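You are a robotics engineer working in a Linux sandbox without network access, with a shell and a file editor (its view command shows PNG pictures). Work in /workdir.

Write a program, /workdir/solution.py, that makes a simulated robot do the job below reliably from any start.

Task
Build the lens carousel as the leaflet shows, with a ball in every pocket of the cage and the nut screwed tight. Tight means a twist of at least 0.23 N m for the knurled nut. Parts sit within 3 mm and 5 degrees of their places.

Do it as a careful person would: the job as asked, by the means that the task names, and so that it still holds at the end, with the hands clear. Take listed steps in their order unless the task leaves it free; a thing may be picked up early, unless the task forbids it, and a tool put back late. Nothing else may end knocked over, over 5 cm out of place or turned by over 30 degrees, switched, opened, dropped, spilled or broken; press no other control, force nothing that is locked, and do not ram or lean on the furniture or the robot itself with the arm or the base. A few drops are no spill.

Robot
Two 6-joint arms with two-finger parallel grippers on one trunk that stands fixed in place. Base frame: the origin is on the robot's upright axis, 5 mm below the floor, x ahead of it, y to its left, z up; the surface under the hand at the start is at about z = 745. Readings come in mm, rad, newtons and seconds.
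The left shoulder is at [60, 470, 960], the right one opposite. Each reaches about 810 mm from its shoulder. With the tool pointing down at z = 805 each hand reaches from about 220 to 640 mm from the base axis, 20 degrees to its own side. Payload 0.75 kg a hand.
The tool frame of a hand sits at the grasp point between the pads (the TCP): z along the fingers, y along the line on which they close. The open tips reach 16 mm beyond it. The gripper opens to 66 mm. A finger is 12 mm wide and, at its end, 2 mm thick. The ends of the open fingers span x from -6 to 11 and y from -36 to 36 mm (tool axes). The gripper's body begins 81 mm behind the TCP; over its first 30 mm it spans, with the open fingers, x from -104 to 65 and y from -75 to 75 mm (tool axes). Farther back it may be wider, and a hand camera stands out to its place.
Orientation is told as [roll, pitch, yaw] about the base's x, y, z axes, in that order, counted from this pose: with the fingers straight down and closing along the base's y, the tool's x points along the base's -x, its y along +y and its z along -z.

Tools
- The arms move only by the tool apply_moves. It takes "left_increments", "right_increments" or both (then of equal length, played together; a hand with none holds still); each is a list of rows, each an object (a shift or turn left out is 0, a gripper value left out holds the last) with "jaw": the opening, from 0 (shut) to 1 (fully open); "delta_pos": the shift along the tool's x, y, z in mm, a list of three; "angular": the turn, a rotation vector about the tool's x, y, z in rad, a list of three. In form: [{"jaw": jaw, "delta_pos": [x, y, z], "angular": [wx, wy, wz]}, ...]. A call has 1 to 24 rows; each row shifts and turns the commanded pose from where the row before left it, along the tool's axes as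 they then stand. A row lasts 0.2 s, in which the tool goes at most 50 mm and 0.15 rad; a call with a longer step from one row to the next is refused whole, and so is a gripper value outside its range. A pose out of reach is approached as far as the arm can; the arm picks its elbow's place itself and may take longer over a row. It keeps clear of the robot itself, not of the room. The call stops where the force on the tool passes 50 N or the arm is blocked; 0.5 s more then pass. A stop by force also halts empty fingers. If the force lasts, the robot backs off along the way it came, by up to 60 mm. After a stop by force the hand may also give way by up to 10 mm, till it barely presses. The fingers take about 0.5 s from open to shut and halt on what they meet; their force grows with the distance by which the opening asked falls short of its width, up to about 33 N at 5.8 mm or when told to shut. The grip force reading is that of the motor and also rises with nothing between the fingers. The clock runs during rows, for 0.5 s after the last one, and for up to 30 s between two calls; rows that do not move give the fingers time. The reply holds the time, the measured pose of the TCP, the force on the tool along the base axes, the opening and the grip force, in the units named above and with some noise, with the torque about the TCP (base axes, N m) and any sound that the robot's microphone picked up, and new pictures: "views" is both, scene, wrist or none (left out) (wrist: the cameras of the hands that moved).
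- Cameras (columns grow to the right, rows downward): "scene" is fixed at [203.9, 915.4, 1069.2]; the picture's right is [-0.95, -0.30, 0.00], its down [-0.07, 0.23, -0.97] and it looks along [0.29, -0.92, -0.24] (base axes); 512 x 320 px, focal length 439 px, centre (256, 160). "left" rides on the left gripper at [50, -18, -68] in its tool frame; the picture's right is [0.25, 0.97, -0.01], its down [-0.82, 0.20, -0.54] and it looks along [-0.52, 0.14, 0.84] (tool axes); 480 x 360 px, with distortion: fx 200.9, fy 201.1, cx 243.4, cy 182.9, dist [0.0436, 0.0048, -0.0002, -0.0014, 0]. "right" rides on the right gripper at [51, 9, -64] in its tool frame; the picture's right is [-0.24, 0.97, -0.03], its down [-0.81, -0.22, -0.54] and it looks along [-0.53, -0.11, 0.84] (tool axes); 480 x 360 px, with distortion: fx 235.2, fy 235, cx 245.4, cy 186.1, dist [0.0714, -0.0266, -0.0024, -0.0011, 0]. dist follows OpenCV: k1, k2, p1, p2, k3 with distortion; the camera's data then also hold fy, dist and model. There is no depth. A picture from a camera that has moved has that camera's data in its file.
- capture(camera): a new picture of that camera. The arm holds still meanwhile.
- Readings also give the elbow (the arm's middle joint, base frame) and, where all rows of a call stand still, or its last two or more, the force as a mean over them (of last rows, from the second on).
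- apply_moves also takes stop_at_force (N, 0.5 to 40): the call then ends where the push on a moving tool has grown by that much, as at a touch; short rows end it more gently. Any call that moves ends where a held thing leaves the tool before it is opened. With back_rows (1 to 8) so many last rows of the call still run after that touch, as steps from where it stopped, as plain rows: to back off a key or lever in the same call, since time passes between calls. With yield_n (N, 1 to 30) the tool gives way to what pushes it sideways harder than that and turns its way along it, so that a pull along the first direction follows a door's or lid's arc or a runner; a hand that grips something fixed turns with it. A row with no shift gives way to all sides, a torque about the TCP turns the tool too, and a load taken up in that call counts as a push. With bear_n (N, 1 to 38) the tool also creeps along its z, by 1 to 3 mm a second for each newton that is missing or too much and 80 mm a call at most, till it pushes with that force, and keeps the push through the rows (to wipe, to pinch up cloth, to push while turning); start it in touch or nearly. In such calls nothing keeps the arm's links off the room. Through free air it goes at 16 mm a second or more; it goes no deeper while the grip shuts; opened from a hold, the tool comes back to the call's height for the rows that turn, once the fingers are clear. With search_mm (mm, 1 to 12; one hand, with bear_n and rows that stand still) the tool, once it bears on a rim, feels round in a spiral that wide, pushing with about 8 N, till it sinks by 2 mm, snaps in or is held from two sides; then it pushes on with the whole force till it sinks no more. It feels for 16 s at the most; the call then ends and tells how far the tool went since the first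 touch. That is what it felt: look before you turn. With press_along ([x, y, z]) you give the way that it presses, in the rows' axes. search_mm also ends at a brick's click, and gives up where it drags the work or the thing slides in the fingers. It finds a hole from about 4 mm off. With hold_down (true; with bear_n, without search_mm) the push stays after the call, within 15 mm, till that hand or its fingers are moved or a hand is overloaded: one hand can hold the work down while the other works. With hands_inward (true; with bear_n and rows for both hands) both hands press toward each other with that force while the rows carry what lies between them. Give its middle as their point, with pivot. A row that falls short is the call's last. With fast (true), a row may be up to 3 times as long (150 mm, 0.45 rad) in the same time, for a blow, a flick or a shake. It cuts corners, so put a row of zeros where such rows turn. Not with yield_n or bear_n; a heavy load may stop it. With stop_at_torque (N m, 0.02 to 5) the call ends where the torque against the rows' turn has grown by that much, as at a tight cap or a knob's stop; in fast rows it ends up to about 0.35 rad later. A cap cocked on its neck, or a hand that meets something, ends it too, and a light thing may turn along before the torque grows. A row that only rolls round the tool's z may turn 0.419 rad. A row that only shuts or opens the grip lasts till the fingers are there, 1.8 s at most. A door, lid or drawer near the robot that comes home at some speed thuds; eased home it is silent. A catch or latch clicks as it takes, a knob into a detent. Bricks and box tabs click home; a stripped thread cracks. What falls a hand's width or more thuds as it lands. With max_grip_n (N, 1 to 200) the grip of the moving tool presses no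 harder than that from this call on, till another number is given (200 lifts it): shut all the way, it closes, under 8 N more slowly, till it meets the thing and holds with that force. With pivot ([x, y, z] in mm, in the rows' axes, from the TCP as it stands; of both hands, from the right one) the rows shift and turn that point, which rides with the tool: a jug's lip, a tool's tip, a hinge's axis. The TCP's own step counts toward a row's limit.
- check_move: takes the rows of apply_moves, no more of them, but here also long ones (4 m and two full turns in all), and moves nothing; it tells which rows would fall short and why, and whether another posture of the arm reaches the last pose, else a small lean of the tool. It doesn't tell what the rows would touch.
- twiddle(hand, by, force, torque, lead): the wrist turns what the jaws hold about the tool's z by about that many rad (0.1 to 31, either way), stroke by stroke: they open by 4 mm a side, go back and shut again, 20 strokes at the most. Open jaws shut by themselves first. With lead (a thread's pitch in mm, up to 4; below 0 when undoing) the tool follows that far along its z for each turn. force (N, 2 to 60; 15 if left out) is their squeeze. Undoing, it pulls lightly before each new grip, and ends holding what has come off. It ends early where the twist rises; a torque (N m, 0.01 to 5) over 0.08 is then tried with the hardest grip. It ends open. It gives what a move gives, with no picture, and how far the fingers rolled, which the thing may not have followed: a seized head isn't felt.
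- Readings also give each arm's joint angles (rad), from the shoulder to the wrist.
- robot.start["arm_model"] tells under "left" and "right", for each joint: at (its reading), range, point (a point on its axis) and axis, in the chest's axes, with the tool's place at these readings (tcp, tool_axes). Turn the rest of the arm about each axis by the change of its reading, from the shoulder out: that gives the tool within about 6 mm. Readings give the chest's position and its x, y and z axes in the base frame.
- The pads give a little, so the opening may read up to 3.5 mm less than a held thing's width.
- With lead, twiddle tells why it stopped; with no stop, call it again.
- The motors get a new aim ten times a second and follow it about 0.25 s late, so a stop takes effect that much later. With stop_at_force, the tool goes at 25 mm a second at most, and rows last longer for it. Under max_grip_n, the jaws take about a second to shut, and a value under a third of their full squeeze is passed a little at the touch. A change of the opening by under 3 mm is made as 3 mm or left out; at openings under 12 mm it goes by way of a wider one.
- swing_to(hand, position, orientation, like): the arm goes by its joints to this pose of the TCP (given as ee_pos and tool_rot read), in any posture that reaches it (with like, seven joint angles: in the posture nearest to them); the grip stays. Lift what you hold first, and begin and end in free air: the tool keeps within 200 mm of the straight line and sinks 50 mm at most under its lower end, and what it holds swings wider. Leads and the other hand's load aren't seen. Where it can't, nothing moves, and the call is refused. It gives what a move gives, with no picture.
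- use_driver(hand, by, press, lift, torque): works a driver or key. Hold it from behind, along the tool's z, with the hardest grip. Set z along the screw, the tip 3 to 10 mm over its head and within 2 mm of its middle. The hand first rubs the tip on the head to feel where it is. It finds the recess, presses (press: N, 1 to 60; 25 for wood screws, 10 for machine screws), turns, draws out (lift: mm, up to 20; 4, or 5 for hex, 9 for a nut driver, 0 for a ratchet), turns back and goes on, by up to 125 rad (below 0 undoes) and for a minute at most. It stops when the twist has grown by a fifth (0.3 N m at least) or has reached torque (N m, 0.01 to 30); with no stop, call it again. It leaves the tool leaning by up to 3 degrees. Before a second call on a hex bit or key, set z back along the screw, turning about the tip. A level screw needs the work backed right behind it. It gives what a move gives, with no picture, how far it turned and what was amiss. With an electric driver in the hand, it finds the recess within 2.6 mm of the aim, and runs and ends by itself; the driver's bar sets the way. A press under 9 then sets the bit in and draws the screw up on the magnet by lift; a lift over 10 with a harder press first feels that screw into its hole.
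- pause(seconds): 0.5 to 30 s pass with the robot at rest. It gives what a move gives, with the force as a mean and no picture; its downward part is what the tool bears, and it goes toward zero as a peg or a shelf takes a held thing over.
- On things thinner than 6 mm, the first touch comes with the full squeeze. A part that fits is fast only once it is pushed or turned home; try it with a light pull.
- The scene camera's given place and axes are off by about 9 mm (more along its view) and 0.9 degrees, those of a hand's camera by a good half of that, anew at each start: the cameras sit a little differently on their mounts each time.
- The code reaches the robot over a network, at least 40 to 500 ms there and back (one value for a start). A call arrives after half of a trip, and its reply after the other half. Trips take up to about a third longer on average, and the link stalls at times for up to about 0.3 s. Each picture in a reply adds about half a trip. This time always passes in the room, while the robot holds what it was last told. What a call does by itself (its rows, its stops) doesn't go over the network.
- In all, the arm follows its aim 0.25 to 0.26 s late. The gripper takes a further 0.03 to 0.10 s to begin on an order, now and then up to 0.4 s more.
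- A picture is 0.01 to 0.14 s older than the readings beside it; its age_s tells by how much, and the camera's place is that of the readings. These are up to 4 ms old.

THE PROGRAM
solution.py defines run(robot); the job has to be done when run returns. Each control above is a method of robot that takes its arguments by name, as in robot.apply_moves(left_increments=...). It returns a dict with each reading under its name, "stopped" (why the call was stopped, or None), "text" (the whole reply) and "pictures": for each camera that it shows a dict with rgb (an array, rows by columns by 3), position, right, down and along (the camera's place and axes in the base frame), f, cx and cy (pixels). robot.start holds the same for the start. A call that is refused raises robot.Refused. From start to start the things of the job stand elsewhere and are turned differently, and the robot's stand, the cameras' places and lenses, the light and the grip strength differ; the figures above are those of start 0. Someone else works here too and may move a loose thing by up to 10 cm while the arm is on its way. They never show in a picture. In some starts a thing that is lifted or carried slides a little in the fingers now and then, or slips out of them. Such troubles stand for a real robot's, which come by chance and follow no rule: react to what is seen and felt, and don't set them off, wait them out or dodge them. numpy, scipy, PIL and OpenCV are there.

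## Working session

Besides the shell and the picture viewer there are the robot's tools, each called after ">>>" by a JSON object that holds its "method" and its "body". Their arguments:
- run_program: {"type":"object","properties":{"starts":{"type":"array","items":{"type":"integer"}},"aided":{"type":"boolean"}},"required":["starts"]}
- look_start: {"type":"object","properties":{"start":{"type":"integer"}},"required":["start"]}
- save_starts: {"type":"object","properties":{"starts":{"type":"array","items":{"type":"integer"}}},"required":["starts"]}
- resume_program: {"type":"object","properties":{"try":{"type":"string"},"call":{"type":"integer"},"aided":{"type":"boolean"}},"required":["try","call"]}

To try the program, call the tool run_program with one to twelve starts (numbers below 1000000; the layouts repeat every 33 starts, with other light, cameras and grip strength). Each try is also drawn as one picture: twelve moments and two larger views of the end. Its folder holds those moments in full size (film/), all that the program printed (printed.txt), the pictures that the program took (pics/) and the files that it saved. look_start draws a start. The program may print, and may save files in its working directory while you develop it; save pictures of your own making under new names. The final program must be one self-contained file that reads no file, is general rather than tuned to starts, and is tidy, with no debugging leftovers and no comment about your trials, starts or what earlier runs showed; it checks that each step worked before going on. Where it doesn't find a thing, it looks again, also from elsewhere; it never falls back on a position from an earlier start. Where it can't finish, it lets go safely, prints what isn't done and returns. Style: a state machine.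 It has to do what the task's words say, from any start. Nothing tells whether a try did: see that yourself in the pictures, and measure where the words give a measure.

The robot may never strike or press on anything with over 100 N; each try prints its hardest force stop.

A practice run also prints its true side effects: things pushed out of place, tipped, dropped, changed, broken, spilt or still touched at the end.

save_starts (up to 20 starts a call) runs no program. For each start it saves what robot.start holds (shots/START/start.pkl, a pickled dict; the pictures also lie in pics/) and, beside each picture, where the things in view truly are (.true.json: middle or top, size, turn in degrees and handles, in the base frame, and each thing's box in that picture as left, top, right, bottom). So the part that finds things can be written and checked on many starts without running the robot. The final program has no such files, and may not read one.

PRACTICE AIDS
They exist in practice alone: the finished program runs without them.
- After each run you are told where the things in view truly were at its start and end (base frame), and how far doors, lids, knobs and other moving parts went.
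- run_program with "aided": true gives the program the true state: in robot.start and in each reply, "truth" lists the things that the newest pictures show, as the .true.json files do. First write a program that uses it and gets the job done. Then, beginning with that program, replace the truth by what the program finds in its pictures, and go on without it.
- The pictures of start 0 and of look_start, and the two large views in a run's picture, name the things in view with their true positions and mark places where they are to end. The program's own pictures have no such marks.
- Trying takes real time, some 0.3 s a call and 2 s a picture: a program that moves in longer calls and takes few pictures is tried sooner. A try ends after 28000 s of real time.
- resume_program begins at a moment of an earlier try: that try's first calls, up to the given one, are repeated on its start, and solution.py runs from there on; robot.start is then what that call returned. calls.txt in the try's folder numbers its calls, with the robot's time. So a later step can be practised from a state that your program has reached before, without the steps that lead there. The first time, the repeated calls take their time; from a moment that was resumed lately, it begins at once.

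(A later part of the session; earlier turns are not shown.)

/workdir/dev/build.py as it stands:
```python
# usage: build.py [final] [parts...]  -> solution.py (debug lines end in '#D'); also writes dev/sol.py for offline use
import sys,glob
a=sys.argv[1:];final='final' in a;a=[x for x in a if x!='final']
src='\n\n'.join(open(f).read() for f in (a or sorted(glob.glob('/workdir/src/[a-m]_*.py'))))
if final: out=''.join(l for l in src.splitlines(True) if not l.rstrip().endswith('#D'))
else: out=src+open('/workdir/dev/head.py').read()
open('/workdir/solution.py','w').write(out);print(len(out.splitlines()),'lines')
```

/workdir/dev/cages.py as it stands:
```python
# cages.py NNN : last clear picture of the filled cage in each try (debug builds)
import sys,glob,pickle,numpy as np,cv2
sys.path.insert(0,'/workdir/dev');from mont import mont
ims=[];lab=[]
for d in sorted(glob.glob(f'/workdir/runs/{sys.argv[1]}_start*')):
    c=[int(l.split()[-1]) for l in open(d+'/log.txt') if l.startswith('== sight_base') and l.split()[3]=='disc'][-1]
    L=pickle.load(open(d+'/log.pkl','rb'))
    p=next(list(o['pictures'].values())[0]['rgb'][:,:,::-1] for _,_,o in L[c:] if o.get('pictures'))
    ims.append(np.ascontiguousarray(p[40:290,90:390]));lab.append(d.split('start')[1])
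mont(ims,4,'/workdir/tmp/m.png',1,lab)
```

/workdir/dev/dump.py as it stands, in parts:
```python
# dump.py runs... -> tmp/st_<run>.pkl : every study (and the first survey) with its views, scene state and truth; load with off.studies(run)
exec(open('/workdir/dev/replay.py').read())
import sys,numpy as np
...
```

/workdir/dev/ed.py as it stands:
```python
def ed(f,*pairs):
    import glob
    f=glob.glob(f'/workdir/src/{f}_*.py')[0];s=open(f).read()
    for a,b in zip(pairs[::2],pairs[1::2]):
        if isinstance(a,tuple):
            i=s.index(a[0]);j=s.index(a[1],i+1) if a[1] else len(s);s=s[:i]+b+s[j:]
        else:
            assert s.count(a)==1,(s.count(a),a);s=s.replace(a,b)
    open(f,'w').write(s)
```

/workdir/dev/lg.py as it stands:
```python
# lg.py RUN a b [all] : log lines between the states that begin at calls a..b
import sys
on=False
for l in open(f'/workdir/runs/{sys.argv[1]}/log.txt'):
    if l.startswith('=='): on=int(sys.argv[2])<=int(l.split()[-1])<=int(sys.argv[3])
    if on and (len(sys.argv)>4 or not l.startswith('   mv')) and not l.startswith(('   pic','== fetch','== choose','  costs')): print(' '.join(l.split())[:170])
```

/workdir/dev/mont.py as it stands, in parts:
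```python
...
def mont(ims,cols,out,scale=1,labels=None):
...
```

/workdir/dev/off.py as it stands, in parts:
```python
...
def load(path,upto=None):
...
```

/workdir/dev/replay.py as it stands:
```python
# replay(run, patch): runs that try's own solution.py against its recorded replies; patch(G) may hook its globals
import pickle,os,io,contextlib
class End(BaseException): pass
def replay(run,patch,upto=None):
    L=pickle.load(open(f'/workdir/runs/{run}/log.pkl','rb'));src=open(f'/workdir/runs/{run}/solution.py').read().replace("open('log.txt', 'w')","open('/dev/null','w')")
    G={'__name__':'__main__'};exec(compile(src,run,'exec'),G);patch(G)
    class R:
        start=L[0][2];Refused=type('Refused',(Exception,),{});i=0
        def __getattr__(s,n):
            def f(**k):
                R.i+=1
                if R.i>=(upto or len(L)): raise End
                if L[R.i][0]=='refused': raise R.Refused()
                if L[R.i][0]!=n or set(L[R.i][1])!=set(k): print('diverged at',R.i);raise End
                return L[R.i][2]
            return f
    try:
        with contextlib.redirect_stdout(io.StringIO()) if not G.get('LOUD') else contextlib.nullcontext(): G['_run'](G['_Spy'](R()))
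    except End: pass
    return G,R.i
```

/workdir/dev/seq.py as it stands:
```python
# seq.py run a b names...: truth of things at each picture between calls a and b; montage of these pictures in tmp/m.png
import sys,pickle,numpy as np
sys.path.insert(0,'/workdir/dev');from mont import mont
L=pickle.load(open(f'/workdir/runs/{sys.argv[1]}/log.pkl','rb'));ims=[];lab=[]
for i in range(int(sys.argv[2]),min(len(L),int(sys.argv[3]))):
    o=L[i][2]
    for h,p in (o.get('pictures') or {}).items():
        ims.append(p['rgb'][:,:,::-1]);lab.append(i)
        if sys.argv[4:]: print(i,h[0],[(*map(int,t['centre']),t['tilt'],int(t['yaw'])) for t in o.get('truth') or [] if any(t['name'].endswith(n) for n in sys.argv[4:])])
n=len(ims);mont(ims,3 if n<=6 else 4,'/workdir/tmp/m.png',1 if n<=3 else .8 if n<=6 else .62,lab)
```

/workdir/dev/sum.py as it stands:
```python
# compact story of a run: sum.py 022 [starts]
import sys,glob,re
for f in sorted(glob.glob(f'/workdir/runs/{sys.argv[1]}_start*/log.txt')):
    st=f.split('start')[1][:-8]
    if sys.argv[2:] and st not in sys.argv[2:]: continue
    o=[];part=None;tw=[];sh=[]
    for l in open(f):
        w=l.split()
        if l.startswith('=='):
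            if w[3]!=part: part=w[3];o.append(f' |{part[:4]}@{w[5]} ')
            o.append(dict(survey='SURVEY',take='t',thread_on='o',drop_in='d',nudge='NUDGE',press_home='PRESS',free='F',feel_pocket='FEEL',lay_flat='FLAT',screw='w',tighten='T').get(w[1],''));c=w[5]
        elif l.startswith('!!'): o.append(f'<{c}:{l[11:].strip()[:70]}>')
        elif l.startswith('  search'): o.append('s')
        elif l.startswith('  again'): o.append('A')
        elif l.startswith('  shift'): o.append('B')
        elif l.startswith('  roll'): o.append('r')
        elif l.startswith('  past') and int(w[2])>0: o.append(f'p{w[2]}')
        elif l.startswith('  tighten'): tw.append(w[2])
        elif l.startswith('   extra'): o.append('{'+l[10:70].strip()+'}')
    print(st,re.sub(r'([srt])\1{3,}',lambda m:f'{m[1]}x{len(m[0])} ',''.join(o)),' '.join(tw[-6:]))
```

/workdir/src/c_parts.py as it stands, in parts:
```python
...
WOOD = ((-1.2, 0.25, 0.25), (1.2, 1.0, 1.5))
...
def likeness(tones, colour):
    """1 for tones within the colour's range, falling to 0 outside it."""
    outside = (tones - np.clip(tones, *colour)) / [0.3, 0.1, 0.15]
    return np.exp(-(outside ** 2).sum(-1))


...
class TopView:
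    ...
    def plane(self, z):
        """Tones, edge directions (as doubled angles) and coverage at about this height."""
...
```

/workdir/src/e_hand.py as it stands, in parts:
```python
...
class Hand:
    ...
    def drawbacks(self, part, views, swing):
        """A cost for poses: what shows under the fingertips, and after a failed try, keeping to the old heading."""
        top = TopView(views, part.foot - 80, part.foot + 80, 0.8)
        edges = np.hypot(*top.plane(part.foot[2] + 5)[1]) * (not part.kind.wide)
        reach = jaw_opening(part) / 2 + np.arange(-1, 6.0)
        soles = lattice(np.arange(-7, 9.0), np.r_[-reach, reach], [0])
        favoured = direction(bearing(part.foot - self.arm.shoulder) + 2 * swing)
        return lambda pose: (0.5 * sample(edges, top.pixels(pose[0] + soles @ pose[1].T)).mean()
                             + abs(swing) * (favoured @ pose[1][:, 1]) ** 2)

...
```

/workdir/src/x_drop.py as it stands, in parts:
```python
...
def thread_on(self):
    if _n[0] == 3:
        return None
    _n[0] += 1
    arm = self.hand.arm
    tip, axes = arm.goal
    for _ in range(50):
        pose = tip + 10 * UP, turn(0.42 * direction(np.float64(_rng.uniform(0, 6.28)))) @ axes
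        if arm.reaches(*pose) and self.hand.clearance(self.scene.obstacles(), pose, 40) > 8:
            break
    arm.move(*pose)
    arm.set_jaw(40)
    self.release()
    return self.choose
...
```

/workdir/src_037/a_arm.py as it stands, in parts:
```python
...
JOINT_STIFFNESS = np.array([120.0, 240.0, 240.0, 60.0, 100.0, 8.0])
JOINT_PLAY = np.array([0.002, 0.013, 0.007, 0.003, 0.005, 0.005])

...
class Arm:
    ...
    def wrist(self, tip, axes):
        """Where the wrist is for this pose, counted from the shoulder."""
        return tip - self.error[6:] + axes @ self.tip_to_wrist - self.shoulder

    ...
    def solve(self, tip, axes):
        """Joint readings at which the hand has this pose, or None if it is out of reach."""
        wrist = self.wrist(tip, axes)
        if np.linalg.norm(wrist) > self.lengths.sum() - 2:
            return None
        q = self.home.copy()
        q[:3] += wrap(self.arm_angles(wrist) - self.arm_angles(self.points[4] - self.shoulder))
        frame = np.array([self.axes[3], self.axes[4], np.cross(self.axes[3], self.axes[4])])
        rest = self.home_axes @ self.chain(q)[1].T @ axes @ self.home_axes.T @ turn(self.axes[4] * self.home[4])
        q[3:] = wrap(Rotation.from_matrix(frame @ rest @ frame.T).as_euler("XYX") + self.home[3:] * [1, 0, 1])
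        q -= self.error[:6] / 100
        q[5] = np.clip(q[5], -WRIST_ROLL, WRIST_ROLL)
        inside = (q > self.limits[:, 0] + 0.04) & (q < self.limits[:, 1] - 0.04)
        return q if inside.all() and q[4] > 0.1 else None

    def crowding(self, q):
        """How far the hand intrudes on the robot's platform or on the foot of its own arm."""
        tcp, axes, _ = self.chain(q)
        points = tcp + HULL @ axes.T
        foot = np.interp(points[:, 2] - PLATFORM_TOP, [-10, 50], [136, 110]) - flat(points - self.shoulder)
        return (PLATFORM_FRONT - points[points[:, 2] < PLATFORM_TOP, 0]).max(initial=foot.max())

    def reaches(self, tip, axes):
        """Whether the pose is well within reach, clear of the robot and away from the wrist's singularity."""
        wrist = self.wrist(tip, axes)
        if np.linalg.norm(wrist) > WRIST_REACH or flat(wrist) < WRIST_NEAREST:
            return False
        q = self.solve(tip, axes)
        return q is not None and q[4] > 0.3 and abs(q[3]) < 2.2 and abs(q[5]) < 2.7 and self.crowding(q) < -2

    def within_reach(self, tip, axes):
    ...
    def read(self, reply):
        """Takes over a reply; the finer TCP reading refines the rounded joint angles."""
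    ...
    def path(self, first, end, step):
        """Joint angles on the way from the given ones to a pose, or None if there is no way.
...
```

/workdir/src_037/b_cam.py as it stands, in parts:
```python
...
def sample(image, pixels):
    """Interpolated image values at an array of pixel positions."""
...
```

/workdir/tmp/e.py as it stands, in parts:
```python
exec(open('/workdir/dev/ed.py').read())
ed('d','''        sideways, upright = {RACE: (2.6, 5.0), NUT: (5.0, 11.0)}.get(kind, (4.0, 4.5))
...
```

```bash
cd /workdir; python dev/sum.py 039 | sed -E 's/\|None@1 SURVEY //; s/stopped in row [0-9]+ //g; s/; the comma//g'; grep -c BUG runs/039_*/log.txt | grep -v ':0'; python dev/cages.py 039
```

```text
141  |race@38 B<43:(left hand): the held thing left the tool>to |bush@104 to |cage@138 to |ball@176 tdtdtdtdtdtdtdssstdtd |disc@446 top1 |plat@484 to |wash@525 top13 |nut@577 to |[]@608 wwrx7 wT 0.13 0.21 0.27 0.32 0.43 0.42
142  |race@38 Bto |bush@99 top4 |cage@129 top1 |ball@169 tdFEELtdtdtdtdtdtdtdssstd |disc@434 to |plat@471 to |wash@509 to |nut@539 top1 |[]@572 wwrx8 wT 0.41 0.44 0.43 0.4 0.42 0.52
143  |race@38 Bto |bush@95 t<95:the left hand cannot get there>top1 |cage@154 top1p2 |ball@202 tdtdtdtdtdtdttdtdsx10 tsststsx4 td |disc@540 to |plat@579 to |wash@613 to |nut@644 to |[]@681 wrx7 wT 0.43 0.37 0.4 0.42 0.44 0.44
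144  |race@38 Bto |bush@99 to |cage@131 to |ball@172 tdtdtdtdtdtdtdtdtd |disc@410 to |plat@446 to |wash@487 top1 |nut@521 top1 |[]@552 wwrx7 wT 0.4 0.41 0.38 0.41 0.43 0.43
145  |race@38 t<48:(right hand): the held thing left the tool>stoFNUDGE |bush@129 top5 |cage@168 top1p14 |ball@222 tdtdFEELtdtdtdtdtdtdtd |disc@465 to |plat@506 to |wash@543 to |nut@579 top1 |[]@620 wrx7 wT -0.06 0.06 0.22 0.23 0.31 0.42
146  |race@38 Bto |bush@92 to |cage@124 to |ball@160 tdtdtdtdtdtdtdssstdsx5 td |disc@436 to |plat@475 to |wash@513 to |nut@545 to |[]@575 wrx7 wT 0.41 0.42 0.42 0.42 0.46 0.41
147  |race@38 BBto |bush@132 top6 |cage@164 to |ball@202 tdtdtdtdtdtdtdtdtd |disc@437 to |plat@475 to |wash@511 to |nut@545 top1 |[]@579 wwrx8 wT 0.3 0.39 0.42 0.52
148  |race@38 Bto |bush@95 to |cage@126 top1 |ball@166 tdtdtdtdtdtdtdttdsx19 td |disc@481 to |plat@521 to |wash@560 to |nut@592 t<592:the fingers do not get down beside the nut>t<610:the fingers do not get down beside the nut>top1 |[]@659 wwrx7 wT 0.37 0.34 0.41 0.38 0.38 0.41
149  |race@38 top2FNUDGE |bush@96 top1 |cage@127 to |ball@169 tdtdtdtdtdtdtdtdtd |disc@402 to |plat@439 to |wash@478 to |nut@510 top1 |[]@540 wwrx7 wT 0.41 0.43 0.4 0.39 0.45 0.47
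196  |race@38 Bto |bush@94 top2 |cage@128 top1 |ball@171 tdtdtdtdtdtdtdtdsx8 td |disc@437 to |plat@475 to |wash@511 top1 |nut@545 tFLATto |[]@595 wwrx7 wT 0.36 0.32 0.4 0.42 0.39 0.46
```

View /workdir/tmp/m.png

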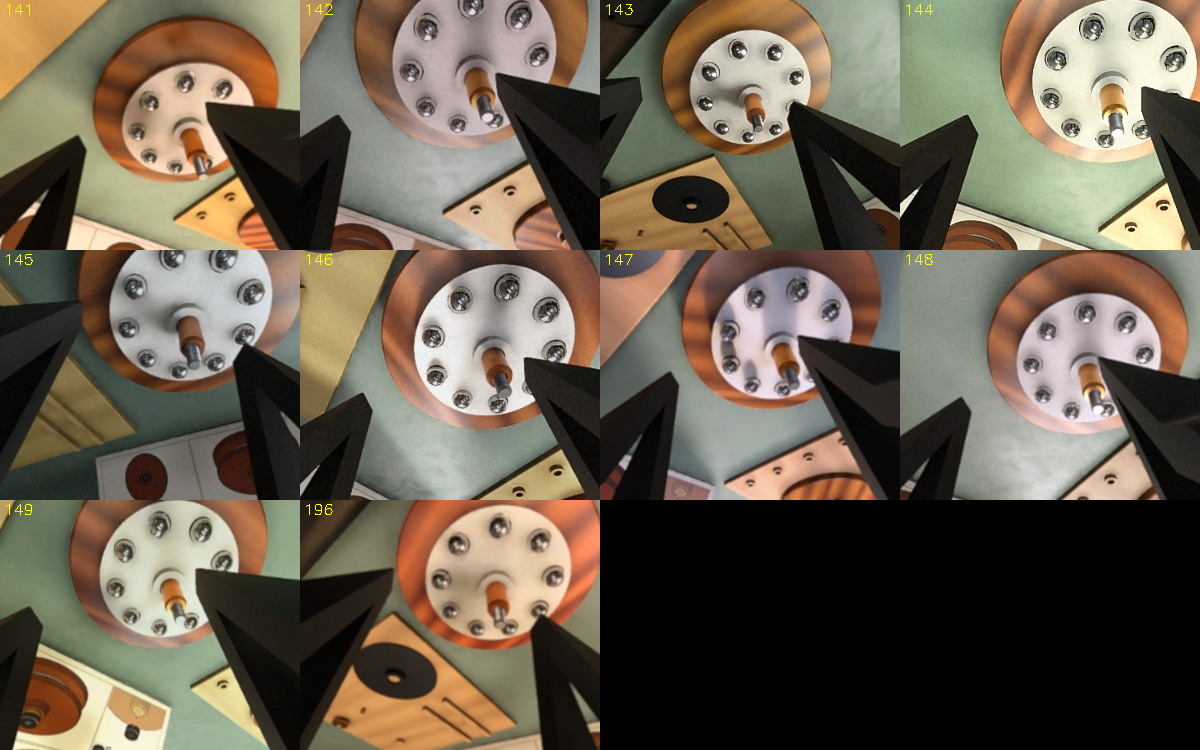

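```bash
cd /workdir && python dev/lg.py 039_start148 592 640 | grep -E "close|plan|TROUBLE|grip|load" | cut -c1-120; grep -B5 "TROUBLE" runs/039_start148/log.txt | cut -c1-130; echo; grep -B9 "TROUBLE" runs/039_start143/log.txt | cut -c1-130; grep -E "search \[|found ball" runs/039_start148/log.txt | sed 's/np.float64//g' | sed -n '1p;18,22p' | cut -c1-330; python dev/seq.py 039_start148 592 630
```

```text
close nut [ 310.1 -345.7 743.9] d [-0.4 0.2 1.1] 0.0 0.71 lead 0.77 []
plan 0.31 [126. 24. 100.]
!! TROUBLE the fingers do not get down beside the nut
close nut [ 310.2 -345.6 744. ] d [0.1 0.1 0.1] 0.0 0.72 lead 0.71 []
plan 0.35 [126. 24. 100.]
!! TROUBLE the fingers do not get down beside the nut
close nut [ 310.1 -346. 744.6] d [-0.1 -0.3 0.7] 0.0 0.7 lead 0.72 []
plan 0.34 [-34. 24. 100.]
grip nut -1.05 e [ 0.2 1. -0.3]
load nut [ 0.4 0.1 -0.1] at [3. 0.1 4.3] tilt 1.2 score 0.45 [ 312.7 -343.6 778. ] []
load nut [ 0. 0.2 -0.2] at [3. 0.3 4. ] tilt 0.69 score 0.63 [401. 43.1 840.7] []
   mv r [ 310.6 -344.2  777.5] e [-1.4 -1.2 -0.8] trim [-0.6 -2.5 -1.3] F [1.1, -0.7, 1.7] 43.0
   mv r [ 310.6 -344.2  765.5] e [-2.3  0.2 -0.3] trim [ 0.3 -1.7 -0.7] F [-0.8, -0.6, 1.5] 43.0
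   mv r [ 310.6 -344.2  765.5] e [-0.7  0.6 -0.6] trim [ 1.1 -1.7 -0.6] F [-1.9, -0.4, 1.3] 43.0
   mv r [ 310.6 -344.2  749.1] e [3.2 1.3 5.2] trim [ 1.4 -1.9 -0.4] F [-7.5, -4.2, 24.3] 42.2
   mv r [ 310.6 -344.2  754.8] e [-0.3  0.7  0.9] trim [ 0.1 -2.5 -0.4] F [2.4, 0.5, -2.3] 43.0
!! TROUBLE the fingers do not get down beside the nut 
--
   mv r [ 310.7 -344.   786.9] e [0.8 0.9 2. ] trim [ 0.7 -2.   0.3] F [3.3, 0.5, -2.3] 43.0
   mv r [ 310.7 -344.   777.6] e [-0.9 -0.6 -1.7] trim [ 0.2 -2.6 -1.1] F [0.8, -0.1, 1.1] 43.0
   mv r [ 310.7 -344.   765.6] e [-0.1 -0.6 -0.5] trim [ 0.8 -2.2  0.1] F [0.5, 0.0, 1.3] 43.0
   mv r [ 310.7 -344.   749.2] e [2.2 1.6 5.2] trim [ 0.8 -2.   0.2] F [-7.1, -3.9, 25.1] 42.2
   mv r [ 310.7 -344.   754.8] e [0.1 1.6 1.5] trim [-0.1 -2.6  0.2] F [1.7, 0.8, -3.5] 43.0
!! TROUBLE the fingers do not get down beside the nut 

   mv l [ 322.6 -119.5  798.4] e [ 2.1  3.8 -5.4] trim [ 1.4 -0.4 12.5] F [1.2, -1.3, -0.6] 66.1
  close bush [ 375.6 -168.9  747.8] d [-2.4 -1.2  1.1] 0.0 0.5 lead 0.73 []
  plan 0.91 [-111.2   64.   100. ]
   mv l [ 324.3 -115.1  807.4] e [0.6 0.2 1.9] trim [-0.  -3.1 16.2] F [0.0, -0.4, -1.1] 31.1
   mv l [ 377.4 -172.6  808.8] e [1.3 0.5 4.9] trim [-0.4 -3.3 14.9] F [-0.2, 1.3, 1.0] 31.1
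   mv l [ 377.4 -172.6  796.8] e [ 0.3  1.4 -2.3] trim [-1.4 -3.6 11.5] F [-3.1, 6.8, 1.9] 31.1
   mv l [ 377.4 -172.6  796.8] e [2.1 0.1 0.9] trim [-1.5 -4.1 12.3] F [-3.2, 7.2, 1.4] 31.1
   mv l [ 377.4 -172.6  796.8] e [ 0.5 -0.5 -1.8] trim [-2.2 -4.2 12. ] F [3.8, -7.6, -1.4] 31.1
   mv l [ 377.4 -172.6  771.7] e [-0.7  0.2  2. ] trim [-2.4 -4.  12.6] F [-0.2, 1.1, 1.7] 31.1
!! TROUBLE the left hand cannot get there 
  found ball [([359, 341, 750], 0.41), ([364, 281, 750], 0.41), ([398, 167, 756], 0.4), ([348, 392, 751], 0.38), ([349, 246, 753], 0.34), ([357, 186, 751], 0.33), ([555, 198, 753], 0.29), ([589, 229, 753], 0.21), ([346, 137, 743], 0.2)]
  search [503.6 -29.8 753.3] [] []
  search [503.6 530.2 753.3] [] []
  search [723.6 250.2 753.3] [([721.0, 240.0, 748.0], 0.33)] []
```

View /workdir/tmp/m.png

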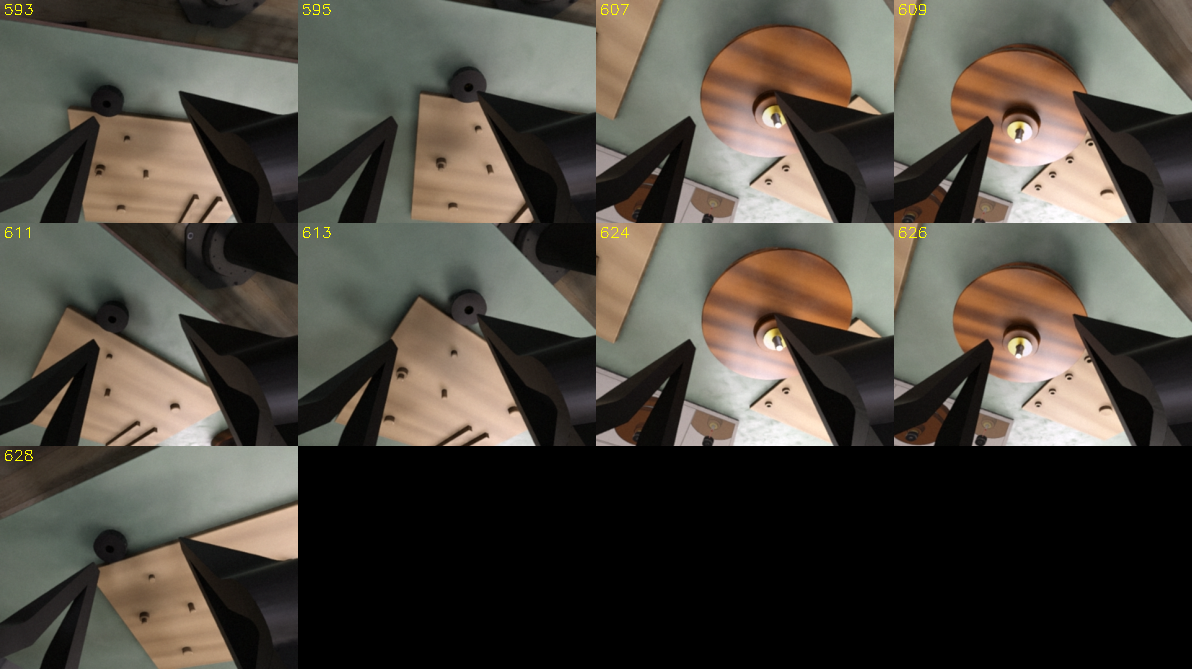

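```bash
cd /workdir && cat > tmp/r1.py <<'E'
exec(open('/workdir/dev/replay.py').read())
import numpy as np
def patch(G):
    old=G['Arm'].move
    def mv(s,tip,axes=None,*a,**k):
        try: return old(s,tip,axes,*a,**k)
        except G['Trouble']:
            ax=s.goal[1] if axes is None else axes
            G['OUT']=(s.q*100,s.solve(*s.goal)*100,s.solve(np.array(tip),ax),np.linalg.norm(s.wrist(tip,ax)),s.limits.T*100);raise End
    G['Arm'].move=mv
for r in ('039_start143','038_start58'): print(replay(r,patch)[0]['OUT'])
E
OMP_NUM_THREADS=1 python tmp/r1.py
```

```text
(array([109.5, 116.9,  65.3,   4.2,  67.1,  -1.7]), array([109.5, 117.9,  63.9,   3.8,  67.8,  -0.7]), None, 590.8579995950682, array([[-305.4, -181.5,    3.5, -305.4, -183.3, -305.4],
       [ 305.4,  122.2,  310.7,  305.4,  219.9,  305.4]]))
(array([ 95.8, 112.3,  59.5,  26. , 115.4, -66.8]), array([ 95.7, 110.8,  61.4,  26.1, 113.4, -67.5]), None, 595.810221758031, array([[-305.4, -181.5,    3.5, -305.4, -183.3, -305.4],
       [ 305.4,  122.2,  310.7,  305.4,  219.9,  305.4]]))
```

```bash
cd /workdir && grep -n "0.04" src/a_arm.py && python - <<'E'
exec(open('/workdir/dev/ed.py').read())
ed('a',
'''JOINT_PLAY = np''','''JOINT_MARGINS = np.array([0.04, 0.01, 0.04, 0.04, 0.04, 0.04])
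JOINT_PLAY = np''',
'''(q > self.limits[:, 0] + 0.04) & (q < self.limits[:, 1] - 0.04)''','''(q > self.limits[:, 0] + JOINT_MARGINS) & (q < self.limits[:, 1] - JOINT_MARGINS)''',
'''        return q is not None and q[4] > 0.3 and abs(q[3]) < 2.2 and abs(q[5]) < 2.7 and self.crowding(q) < -2
''','''        return (q is not None and q[1] < self.limits[1, 1] - 0.04 and abs(q[3]) < 2.2 and q[4] > 0.3
                and abs(q[5]) < 2.7 and self.crowding(q) < -2)
''')
ed('e',
'''        edges = np.hypot(*top.plane(part.foot[2] + 5)[1]) * (not part.kind.wide)
''','''        tones, edges, _ = top.plane(part.foot[2] + 5)
        board = likeness(tones, WOOD) * (part.foot[2] < self.scene.table + 4)
        clutter = (np.hypot(*edges) + 0.6 * board) * (not part.kind.wide)
''',
'0.5 * sample(edges, top.pixels','0.5 * sample(clutter, top.pixels')
E
sed -n '/def drawbacks(self/,/def close_on/p' src/e_hand.py; python dev/build.py final && python dev/lint.py; python dev/build.py
```

```text
158:        inside = (q > self.limits[:, 0] + 0.04) & (q < self.limits[:, 1] - 0.04)
    def drawbacks(self, part, views, swing):
        """A cost for poses: what shows under the fingertips, and after a failed try, keeping to the old heading."""
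        top = TopView(views, part.foot - 80, part.foot + 80, 0.8)
        tones, edges, _ = top.plane(part.foot[2] + 5)
        board = likeness(tones, WOOD) * (part.foot[2] < self.scene.table + 4)
        clutter = (np.hypot(*edges) + 0.6 * board) * (not part.kind.wide)
        reach = jaw_opening(part) / 2 + np.arange(-1, 6.0)
        soles = lattice(np.arange(-7, 9.0), np.r_[-reach, reach], [0])
        favoured = direction(bearing(part.foot - self.arm.shoulder) + 2 * swing)
        return lambda pose: (0.5 * sample(clutter, top.pixels(pose[0] + soles @ pose[1].T)).mean()
                             + abs(swing) * (favoured @ pose[1][:, 1]) ** 2)

    def close_on(self, part, tip, axes):
2036 lines
undefined set()
2093 lines
```

```bash
cd /workdir && python dev/build.py final && python dev/lint.py && grep -nE "log\(|truth|_CALLS|open\(" solution.py; awk 'length>120' solution.py | wc -l
```

```text
2036 lines
undefined set()
422:            votes += np.clip(np.log(sample(grey, pixels + 2 * outward) / sample(grey, pixels - 2 * outward)), -0.3, 0.4)
480:        return np.log(sample(self.colour, pixels) / self.level) @ TONES.T
484:        grey = np.clip((np.log(self.colour).mean(2) - 3.3) * 108, 0, 255).astype(np.uint8)
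889:            tones = np.log(total / cover) @ TONES.T
0
```

>>> {"method": "run_program", "body": {"starts": [150,151,152,153,154,156,157,159,160,161]}}

```text
start 150: the program ran to its end; ended at 1091 s after 848 calls; force stops 0; side effects: none; picture: runs/040_start150/film.png
truly, at the start (base frame, mm): spindle base middle [490.0, 14.0, 789.0], turned -72.0 degrees; grooved race middle [548.0, -190.0, 767.0], turned 119.0 degrees; bronze bush middle [656.0, -327.0, 769.0], turned -97.0 degrees; ball cage middle [574.0, -324.0, 763.0], turned -25.0 degrees; steel ball middle [236.0, 380.0, 764.0], turned 159.0 degrees; steel ball middle [293.0, 344.0, 764.0], turned -11.0 degrees; steel ball middle [290.0, 382.0, 764.0], turned 33.0 degrees; steel ball middle [279.0, 229.0, 769.0], turned -78.0 degrees; steel ball middle [410.0, 207.0, 764.0], turned 115.0 degrees; steel ball middle [356.0, 144.0, 764.0], turned 151.0 degrees; steel ball middle [590.0, 330.0, 756.0], turned 145.0 degrees; steel ball middle [334.0, 179.0, 764.0], turned -103.0 degrees; steel ball middle [499.0, 120.0, 756.0], turned -84.0 degrees; thrust disc middle [414.0, -220.0, 762.0], turned -93.0 degrees; acacia platter middle [399.0, 307.0, 769.0], turned -160.0 degrees; brass washer middle [479.0, -381.0, 765.0], turned 101.0 degrees
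truly, at the end (base frame, mm): spindle base middle [411.0, 38.0, 789.0], turned -54.0 degrees; grooved race middle [411.0, 38.0, 767.0], turned 175.0 degrees; ball cage middle [411.0, 38.0, 777.0], turned 10.0 degrees; acacia platter middle [412.0, 38.0, 799.0], turned 170.0 degrees; brass washer middle [411.0, 38.0, 814.0], turned 150.0 degrees; knurled nut middle [411.0, 38.0, 824.0], turned -8.0 degrees; platter board middle [380.0, 282.0, 756.0], turned -77.0 degrees; bearing board middle [493.0, -273.0, 759.0], turned -77.0 degrees
The carousel is built and the nut is tight.

start 151: the program ran to its end; ended at 855 s after 628 calls; force stops 0; side effects: none; picture: runs/040_start151/film.png
truly, at the start (base frame, mm): spindle base middle [460.0, 116.0, 793.0], turned -85.0 degrees; grooved race middle [477.0, -69.0, 770.0], turned 81.0 degrees; bronze bush middle [394.0, -190.0, 781.0], turned -175.0 degrees; ball cage middle [554.0, -242.0, 765.0], turned -39.0 degrees; steel ball middle [337.0, 515.0, 772.0], turned -93.0 degrees; steel ball middle [336.0, 296.0, 767.0], turned 175.0 degrees; steel ball middle [519.0, 260.0, 767.0], turned -20.0 degrees; steel ball middle [363.0, 386.0, 767.0], turned -31.0 degrees; steel ball middle [322.0, 346.0, 767.0], turned -65.0 degrees; steel ball middle [339.0, 466.0, 773.0], turned 144.0 degrees; steel ball middle [441.0, 241.0, 758.0], turned -66.0 degrees; steel ball middle [570.0, 315.0, 767.0], turned -118.0 degrees; steel ball middle [462.0, 294.0, 767.0], turned 32.0 degrees; thrust disc middle [339.0, -71.0, 765.0], turned -162.0 degrees; acacia platter middle [473.0, 417.0, 772.0], turned 139.0 degrees; brass washer middle [377.0, -252.0, 767.0], turned 118.0 degrees
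truly, at the end (base frame, mm): spindle base middle [342.0, 112.0, 793.0], turned -64.0 degrees; grooved race middle [341.0, 113.0, 770.0], turned 137.0 degrees; ball cage middle [342.0, 112.0, 780.0], turned 1.0 degrees; acacia platter middle [342.0, 112.0, 803.0], turned 94.0 degrees; brass washer middle [342.0, 112.0, 820.0], turned 111.0 degrees; knurled nut middle [342.0, 112.0, 830.0], turned -140.0 degrees; platter board middle [445.0, 397.0, 758.0], turned -93.0 degrees; bearing board middle [411.0, -138.0, 761.0], turned -87.0 degrees
The carousel is built and the nut is tight.

start 152: the program ran to its end; ended at 1263 s after 741 calls; force stops 0; side effects: none; picture: runs/040_start152/film.png
truly, at the start (base frame, mm): spindle base middle [501.0, 70.0, 778.0], turned -96.0 degrees; grooved race middle [551.0, -127.0, 756.0], turned -79.0 degrees; bronze bush middle [485.0, -206.0, 767.0], turned 19.0 degrees; ball cage middle [658.0, -268.0, 750.0], turned 42.0 degrees; steel ball middle [294.0, 268.0, 753.0], turned 102.0 degrees; steel ball middle [286.0, 236.0, 759.0], turned -9.0 degrees; steel ball middle [335.0, 157.0, 753.0], turned -158.0 degrees; steel ball middle [241.0, 377.0, 759.0], turned 88.0 degrees; steel ball middle [271.0, 201.0, 753.0], turned -44.0 degrees; steel ball middle [441.0, 233.0, 753.0], turned -119.0 degrees; steel ball middle [532.0, 222.0, 753.0], turned 104.0 degrees; steel ball middle [399.0, 188.0, 758.0], turned 166.0 degrees; steel ball middle [439.0, 190.0, 753.0], turned -164.0 degrees; thrust disc middle [415.0, -155.0, 751.0], turned 145.0 degrees; acacia platter middle [395.0, 330.0, 758.0], turned 129.0 degrees; brass washer middle [478.0, -322.0, 754.0], turned 84.0 degrees
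truly, at the end (base frame, mm): spindle base middle [388.0, 30.0, 778.0], turned -74.0 degrees; grooved race middle [387.0, 31.0, 756.0], turned -61.0 degrees; acacia platter middle [388.0, 30.0, 789.0], turned 98.0 degrees; brass washer middle [388.0, 31.0, 804.0], turned 75.0 degrees; knurled nut middle [388.0, 30.0, 814.0], turned -147.0 degrees; platter board middle [378.0, 302.0, 745.0], turned -73.0 degrees; bearing board middle [495.0, -211.0, 748.0], turned -78.0 degrees
The carousel is built and the nut is tight.

start 153: the program ran to its end; ended at 849 s after 701 calls; force stops 0; side effects: none; picture: runs/040_start153/film.png
truly, at the start (base frame, mm): spindle base middle [465.0, 47.0, 785.0], turned -73.0 degrees; grooved race middle [509.0, -148.0, 765.0], turned -105.0 degrees; bronze bush middle [603.0, -271.0, 766.0], turned 169.0 degrees; ball cage middle [520.0, -281.0, 761.0], turned 96.0 degrees; steel ball middle [315.0, 299.0, 762.0], turned -3.0 degrees; steel ball middle [465.0, 194.0, 762.0], turned 8.0 degrees; steel ball middle [331.0, 270.0, 762.0], turned -96.0 degrees; steel ball middle [418.0, 138.0, 754.0], turned 151.0 degrees; steel ball middle [350.0, 150.0, 762.0], turned -93.0 degrees; steel ball middle [530.0, 253.0, 762.0], turned -108.0 degrees; steel ball middle [438.0, 206.0, 762.0], turned 77.0 degrees; steel ball middle [336.0, 182.0, 767.0], turned 71.0 degrees; steel ball middle [523.0, 236.0, 762.0], turned 12.0 degrees; thrust disc middle [387.0, -160.0, 760.0], turned 162.0 degrees; acacia platter middle [428.0, 313.0, 766.0], turned -173.0 degrees; knurled nut middle [326.0, -330.0, 756.0], turned -50.0 degrees
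truly, at the end (base frame, mm): spindle base middle [421.0, 46.0, 785.0], turned -80.0 degrees; grooved race middle [421.0, 46.0, 765.0], turned -63.0 degrees; ball cage middle [420.0, 46.0, 773.0], turned 120.0 degrees; acacia platter middle [420.0, 45.0, 794.0], turned 153.0 degrees; brass washer middle [422.0, 46.0, 809.0], turned 110.0 degrees; knurled nut middle [421.0, 46.0, 818.0], turned -67.0 degrees; platter board middle [413.0, 287.0, 754.0], turned -72.0 degrees; bearing board middle [452.0, -220.0, 757.0], turned -87.0 degrees
The carousel is built and the nut is tight.

start 154: the program ran to its end; ended at 1040 s after 665 calls; force stops 0; side effects: none; picture: runs/040_start154/film.png
truly, at the start (base frame, mm): spindle base middle [466.0, 51.0, 777.0], turned -77.0 degrees; grooved race middle [577.0, -143.0, 754.0], turned 92.0 degrees; bronze bush middle [513.0, -244.0, 765.0], turned 44.0 degrees; ball cage middle [701.0, -343.0, 749.0], turned 154.0 degrees; steel ball middle [435.0, 224.0, 750.0], turned 45.0 degrees; steel ball middle [334.0, 168.0, 750.0], turned 101.0 degrees; steel ball middle [292.0, 371.0, 750.0], turned 97.0 degrees; steel ball middle [313.0, 315.0, 750.0], turned 142.0 degrees; steel ball middle [316.0, 203.0, 750.0], turned 154.0 degrees; steel ball middle [353.0, 182.0, 755.0], turned -79.0 degrees; steel ball middle [395.0, 213.0, 750.0], turned -109.0 degrees; steel ball middle [316.0, 262.0, 750.0], turned 99.0 degrees; steel ball middle [521.0, 220.0, 757.0], turned -22.0 degrees; thrust disc middle [441.0, -187.0, 748.0], turned 5.0 degrees; acacia platter middle [421.0, 343.0, 755.0], turned -55.0 degrees; brass washer middle [522.0, -358.0, 751.0], turned 116.0 degrees
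truly, at the end (base frame, mm): spindle base middle [405.0, 32.0, 777.0], turned -64.0 degrees; grooved race middle [405.0, 31.0, 754.0], turned 117.0 degrees; ball cage middle [405.0, 31.0, 764.0], turned -155.0 degrees; acacia platter middle [405.0, 32.0, 788.0], turned -86.0 degrees; brass washer middle [405.0, 32.0, 805.0], turned 170.0 degrees; knurled nut middle [405.0, 32.0, 815.0], turned -144.0 degrees; platter board middle [401.0, 316.0, 741.0], turned -79.0 degrees; bearing board middle [530.0, -239.0, 745.0], turned -74.0 degrees
The carousel is built and the nut is tight.

start 156: the program ran to its end; ended at 915 s after 717 calls; force stops 0; side effects: none; picture: runs/040_start156/film.png
truly, at the start (base frame, mm): spindle base middle [456.0, 43.0, 787.0], turned -90.0 degrees; grooved race middle [478.0, -189.0, 765.0], turned -97.0 degrees; bronze bush middle [307.0, -270.0, 776.0], turned -125.0 degrees; ball cage middle [490.0, -361.0, 761.0], turned -108.0 degrees; steel ball middle [562.0, 193.0, 762.0], turned 117.0 degrees; steel ball middle [430.0, 423.0, 762.0], turned -70.0 degrees; steel ball middle [445.0, 222.0, 762.0], turned -127.0 degrees; steel ball middle [388.0, 402.0, 762.0], turned 78.0 degrees; steel ball middle [332.0, 249.0, 767.0], turned -101.0 degrees; steel ball middle [339.0, 206.0, 762.0], turned -33.0 degrees; steel ball middle [595.0, 201.0, 753.0], turned 56.0 degrees; steel ball middle [427.0, 150.0, 753.0], turned -134.0 degrees; steel ball middle [475.0, 207.0, 762.0], turned 29.0 degrees; thrust disc middle [343.0, -150.0, 760.0], turned 42.0 degrees; acacia platter middle [485.0, 320.0, 767.0], turned 7.0 degrees; brass washer middle [320.0, -327.0, 763.0], turned -91.0 degrees
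truly, at the end (base frame, mm): spindle base middle [418.0, 37.0, 787.0], turned -100.0 degrees; grooved race middle [419.0, 37.0, 765.0], turned -123.0 degrees; acacia platter middle [418.0, 37.0, 798.0], turned -42.0 degrees; brass washer middle [418.0, 37.0, 814.0], turned -125.0 degrees; knurled nut middle [418.0, 37.0, 823.0], turned -119.0 degrees; platter board middle [457.0, 304.0, 754.0], turned -101.0 degrees; bearing board middle [388.0, -237.0, 757.0], turned -107.0 degrees
The carousel is built and the nut is tight.

start 157: the program ran to its end; ended at 1079 s after 727 calls; force stops 0; side effects: none; picture: runs/040_start157/film.png
truly, at the start (base frame, mm): spindle base middle [524.0, 30.0, 784.0], turned -62.0 degrees; grooved race middle [613.0, -174.0, 762.0], turned -92.0 degrees; bronze bush middle [536.0, -265.0, 773.0], turned 152.0 degrees; ball cage middle [637.0, -316.0, 757.0], turned 76.0 degrees; steel ball middle [358.0, 372.0, 759.0], turned 40.0 degrees; steel ball middle [395.0, 216.0, 759.0], turned -20.0 degrees; steel ball middle [333.0, 163.0, 759.0], turned 177.0 degrees; steel ball middle [531.0, 257.0, 759.0], turned -58.0 degrees; steel ball middle [481.0, 204.0, 759.0], turned 20.0 degrees; steel ball middle [431.0, 163.0, 765.0], turned 57.0 degrees; steel ball middle [404.0, 273.0, 759.0], turned -100.0 degrees; steel ball middle [560.0, 262.0, 759.0], turned 99.0 degrees; steel ball middle [372.0, 326.0, 759.0], turned 79.0 degrees; thrust disc middle [473.0, -201.0, 757.0], turned 26.0 degrees; acacia platter middle [536.0, 373.0, 764.0], turned -79.0 degrees; brass washer middle [535.0, -372.0, 759.0], turned 112.0 degrees
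truly, at the end (base frame, mm): spindle base middle [406.0, 40.0, 784.0], turned -52.0 degrees; grooved race middle [406.0, 40.0, 762.0], turned -70.0 degrees; ball cage middle [406.0, 41.0, 772.0], turned 117.0 degrees; acacia platter middle [407.0, 40.0, 795.0], turned -121.0 degrees; brass washer middle [406.0, 40.0, 811.0], turned 132.0 degrees; knurled nut middle [406.0, 40.0, 821.0], turned -97.0 degrees; platter board middle [432.0, 286.0, 750.0], turned -86.0 degrees; bearing board middle [554.0, -259.0, 753.0], turned -79.0 degrees
The carousel is built and the nut is tight.

start 159: the program ran to its end; ended at 911 s after 703 calls; force stops 0; side effects: none; picture: runs/040_start159/film.png
truly, at the start (base frame, mm): spindle base middle [443.0, 14.0, 781.0], turned -113.0 degrees; grooved race middle [493.0, -155.0, 759.0], turned 92.0 degrees; bronze bush middle [403.0, -267.0, 770.0], turned 25.0 degrees; ball cage middle [572.0, -301.0, 754.0], turned 136.0 degrees; steel ball middle [345.0, 397.0, 756.0], turned 84.0 degrees; steel ball middle [357.0, 343.0, 761.0], turned -93.0 degrees; steel ball middle [372.0, 277.0, 756.0], turned 109.0 degrees; steel ball middle [543.0, 195.0, 756.0], turned 59.0 degrees; steel ball middle [368.0, 205.0, 756.0], turned -2.0 degrees; steel ball middle [499.0, 236.0, 756.0], turned -160.0 degrees; steel ball middle [443.0, 163.0, 761.0], turned -94.0 degrees; steel ball middle [587.0, 249.0, 756.0], turned 155.0 degrees; steel ball middle [590.0, 165.0, 756.0], turned 179.0 degrees; thrust disc middle [359.0, -160.0, 754.0], turned 51.0 degrees; acacia platter middle [502.0, 392.0, 761.0], turned 108.0 degrees; brass washer middle [394.0, -332.0, 757.0], turned 111.0 degrees
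truly, at the end (base frame, mm): spindle base middle [399.0, 34.0, 781.0], turned -16.0 degrees; grooved race middle [399.0, 34.0, 759.0], turned 170.0 degrees; ball cage middle [399.0, 34.0, 769.0], turned -91.0 degrees; acacia platter middle [400.0, 35.0, 791.0], turned 158.0 degrees; brass washer middle [399.0, 35.0, 807.0], turned -133.0 degrees; knurled nut middle [399.0, 34.0, 816.0], turned -3.0 degrees; platter board middle [464.0, 277.0, 748.0], turned -94.0 degrees; bearing board middle [427.0, -228.0, 751.0], turned -87.0 degrees
The carousel is built and the nut is tight.

start 160: the program ran to its end; ended at 1104 s after 737 calls; force stops 0; side effects: none; picture: runs/040_start160/film.png
truly, at the start (base frame, mm): spindle base middle [472.0, 37.0, 775.0], turned -85.0 degrees; grooved race middle [464.0, -173.0, 753.0], turned 84.0 degrees; bronze bush middle [309.0, -216.0, 764.0], turned 147.0 degrees; ball cage middle [485.0, -376.0, 746.0], turned 4.0 degrees; steel ball middle [415.0, 433.0, 750.0], turned -84.0 degrees; steel ball middle [374.0, 392.0, 750.0], turned 124.0 degrees; steel ball middle [400.0, 381.0, 750.0], turned 15.0 degrees; steel ball middle [342.0, 308.0, 750.0], turned -58.0 degrees; steel ball middle [370.0, 229.0, 750.0], turned 118.0 degrees; steel ball middle [523.0, 219.0, 750.0], turned -105.0 degrees; steel ball middle [579.0, 222.0, 750.0], turned -149.0 degrees; steel ball middle [474.0, 223.0, 750.0], turned 64.0 degrees; steel ball middle [635.0, 260.0, 740.0], turned 125.0 degrees; thrust disc middle [325.0, -127.0, 747.0], turned 159.0 degrees; acacia platter middle [518.0, 335.0, 755.0], turned 161.0 degrees; brass washer middle [297.0, -309.0, 750.0], turned -125.0 degrees
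truly, at the end (base frame, mm): spindle base middle [374.0, 50.0, 775.0], turned -94.0 degrees; grooved race middle [374.0, 49.0, 753.0], turned 55.0 degrees; ball cage middle [374.0, 51.0, 763.0], turned 35.0 degrees; acacia platter middle [373.0, 50.0, 786.0], turned 110.0 degrees; brass washer middle [374.0, 50.0, 803.0], turned -97.0 degrees; knurled nut middle [374.0, 50.0, 813.0], turned -16.0 degrees; platter board middle [486.0, 319.0, 741.0], turned -103.0 degrees; bearing board middle [369.0, -219.0, 744.0], turned -108.0 degrees
The carousel is built and the nut is tight.

start 161: the program ran to its end; ended at 946 s after 661 calls; force stops 0; side effects: none; picture: runs/040_start161/film.png
truly, at the start (base frame, mm): spindle base middle [453.0, 92.0, 777.0], turned -90.0 degrees; grooved race middle [549.0, -98.0, 754.0], turned -97.0 degrees; bronze bush middle [370.0, -300.0, 766.0], turned 133.0 degrees; ball cage middle [623.0, -315.0, 749.0], turned 48.0 degrees; steel ball middle [265.0, 439.0, 751.0], turned 150.0 degrees; steel ball middle [261.0, 410.0, 756.0], turned -79.0 degrees; steel ball middle [287.0, 352.0, 751.0], turned 160.0 degrees; steel ball middle [309.0, 240.0, 751.0], turned 23.0 degrees; steel ball middle [290.0, 265.0, 756.0], turned -79.0 degrees; steel ball middle [494.0, 287.0, 751.0], turned 26.0 degrees; steel ball middle [392.0, 266.0, 751.0], turned -123.0 degrees; steel ball middle [414.0, 282.0, 751.0], turned -179.0 degrees; steel ball middle [535.0, 381.0, 751.0], turned 132.0 degrees; thrust disc middle [408.0, -117.0, 748.0], turned 124.0 degrees; acacia platter middle [413.0, 397.0, 756.0], turned 169.0 degrees; brass washer middle [457.0, -300.0, 751.0], turned -90.0 degrees
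truly, at the end (base frame, mm): spindle base middle [352.0, 60.0, 777.0], turned -87.0 degrees; grooved race middle [352.0, 59.0, 754.0], turned -66.0 degrees; ball cage middle [352.0, 59.0, 764.0], turned 90.0 degrees; acacia platter middle [352.0, 61.0, 788.0], turned 122.0 degrees; brass washer middle [352.0, 60.0, 805.0], turned -27.0 degrees; knurled nut middle [352.0, 60.0, 816.0], turned -136.0 degrees; platter board middle [391.0, 368.0, 742.0], turned -79.0 degrees; bearing board middle [485.0, -186.0, 745.0], turned -84.0 degrees
The carousel is built and the nut is tight.
```

```bash
cd /workdir; cp solution.py tmp/final_040.py; cmp solution.py runs/040_start150/solution.py && echo same; ls runs/040_start151; tail -22 runs/040_start151/calls.txt | cut -c1-200; ls runs/040_start151/pics | wc -l; ls runs/040_start151/pics | tail -4; cat runs/040_start151/pics/$(ls runs/040_start151/pics | grep json | tail -1) | head -c 500; echo; grep -ihE "left the tool|thud|stopped|refus" runs/040_*/calls.txt | cut -c1-200 | head; cat dev/cages.py
```

```text
same
calls.txt
film
film.png
pics
printed.txt
solution.py
607 830.0 s apply_moves
608 830.8 s apply_moves
609 831.6 s apply_moves
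610 832.5 s apply_moves
611 833.3 s apply_moves
612 834.1 s apply_moves
613 834.9 s apply_moves
614 835.7 s apply_moves
615 836.5 s apply_moves
616 837.4 s apply_moves
617 838.2 s apply_moves
618 839.0 s apply_moves
619 839.8 s apply_moves
620 840.6 s apply_moves
621 841.5 s apply_moves
622 842.3 s apply_moves
623 843.1 s apply_moves
624 844.2 s apply_moves
625 845.2 s apply_moves
626 850.6 s apply_moves
627 853.8 s apply_moves
628 855.2 s apply_moves
286
639_left.json
639_left.png
641_left.json
641_left.png
{"position": [310.2, 187.1, 951.1], "right": [0.7036, 0.7083, 0.0577], "down": [0.5279, -0.5754, 0.6248], "along": [0.4757, -0.4092, -0.7787], "f": 243.0, "cx": 243.7, "cy": 172.7, "fy": 242.3, "dist": [-0.0054, 0.0026, 0.0003, -0.0014, 0], "model": "radial", "age_s": 0.12}
# cages.py NNN : last clear picture of the filled cage in each try (debug builds)
import sys,glob,pickle,numpy as np,cv2
sys.path.insert(0,'/workdir/dev');from mont import mont
ims=[];lab=[]
for d in sorted(glob.glob(f'/workdir/runs/{sys.argv[1]}_start*')):
    c=[int(l.split()[-1]) for l in open(d+'/log.txt') if l.startswith('== sight_base') and l.split()[3]=='disc'][-1]
    L=pickle.load(open(d+'/log.pkl','rb'))
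    p=next(list(o['pictures'].values())[0]['rgb'][:,:,::-1] for _,_,o in L[c:] if o.get('pictures'))
    ims.append(np.ascontiguousarray(p[40:290,90:390]));lab.append(d.split('start')[1])
mont(ims,4,'/workdir/tmp/m.png',1,lab)
```

```bash
cd /workdir && cat > dev/cages2.py <<'E'
# cages2.py NNN start:x:y:z ... : the last two close pictures of the white cage on the base, rectified and merged (final builds)
import sys,glob,json,numpy as np,cv2
sys.path.insert(0,'/workdir/dev');from mont import mont
ims=[];lab=[];g=np.arange(-72,72,.65);X,Y=np.meshgrid(g,g);R=np.hypot(X,Y)
for a in sys.argv[2:]:
    s,x,y,z=map(int,a.split(':'));got=[]
    for f in sorted(glob.glob(f'/workdir/runs/{sys.argv[1]}_start{s}/pics/*.json'),key=lambda f:-int(f.split('/')[-1].split('_')[0])):
        c=json.load(open(f));e=np.array(c['position'])
        if 'dist' not in c or not 140<np.linalg.norm(e-[x,y,z])<240: continue
        P=(np.dstack([X+x,Y+y,0*X+z+12])-e)@np.array([c['right'],c['down'],c['along']]).T
        px=cv2.projectPoints(P.reshape(-1,3),np.zeros(3),np.zeros(3),np.array([[c['f'],0,c['cx']],[0,c['fy'],c['cy']],[0,0,1]]),np.array(c['dist'],float))[0].reshape(*X.shape,2).astype(np.float32)
        im=cv2.imread(f[:-4]+'png');t=cv2.remap(im,px,None,cv2.INTER_CUBIC)
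        v=t[(R>20)&(R<32)].astype(float);white=(v.mean(1)>1.15*np.median(im))&(v.min(1)>.68*v.max(1))
        w=t[(R>40)&(R<50)].mean(1);busy=np.percentile(abs(cv2.Laplacian(cv2.blur(t.mean(2),(3,3)),-1))[(R>38)&(R<52)],70)
        if white.mean()>.5 and busy>2.2: got.append(t)
        if len(got)==2: break
    ims+=got;lab+=[str(s)]*len(got)
mont(ims,6,'/workdir/tmp/m.png',0.9,lab)
E
OMP_NUM_THREADS=1 python dev/cages2.py 040 150:411:38:767 151:342:112:770 152:388:30:756 153:421:46:765 154:405:32:754 156:418:37:765 157:406:40:762 159:399:34:759 160:374:50:753 161:352:60:754
```

```text
(no output)
```

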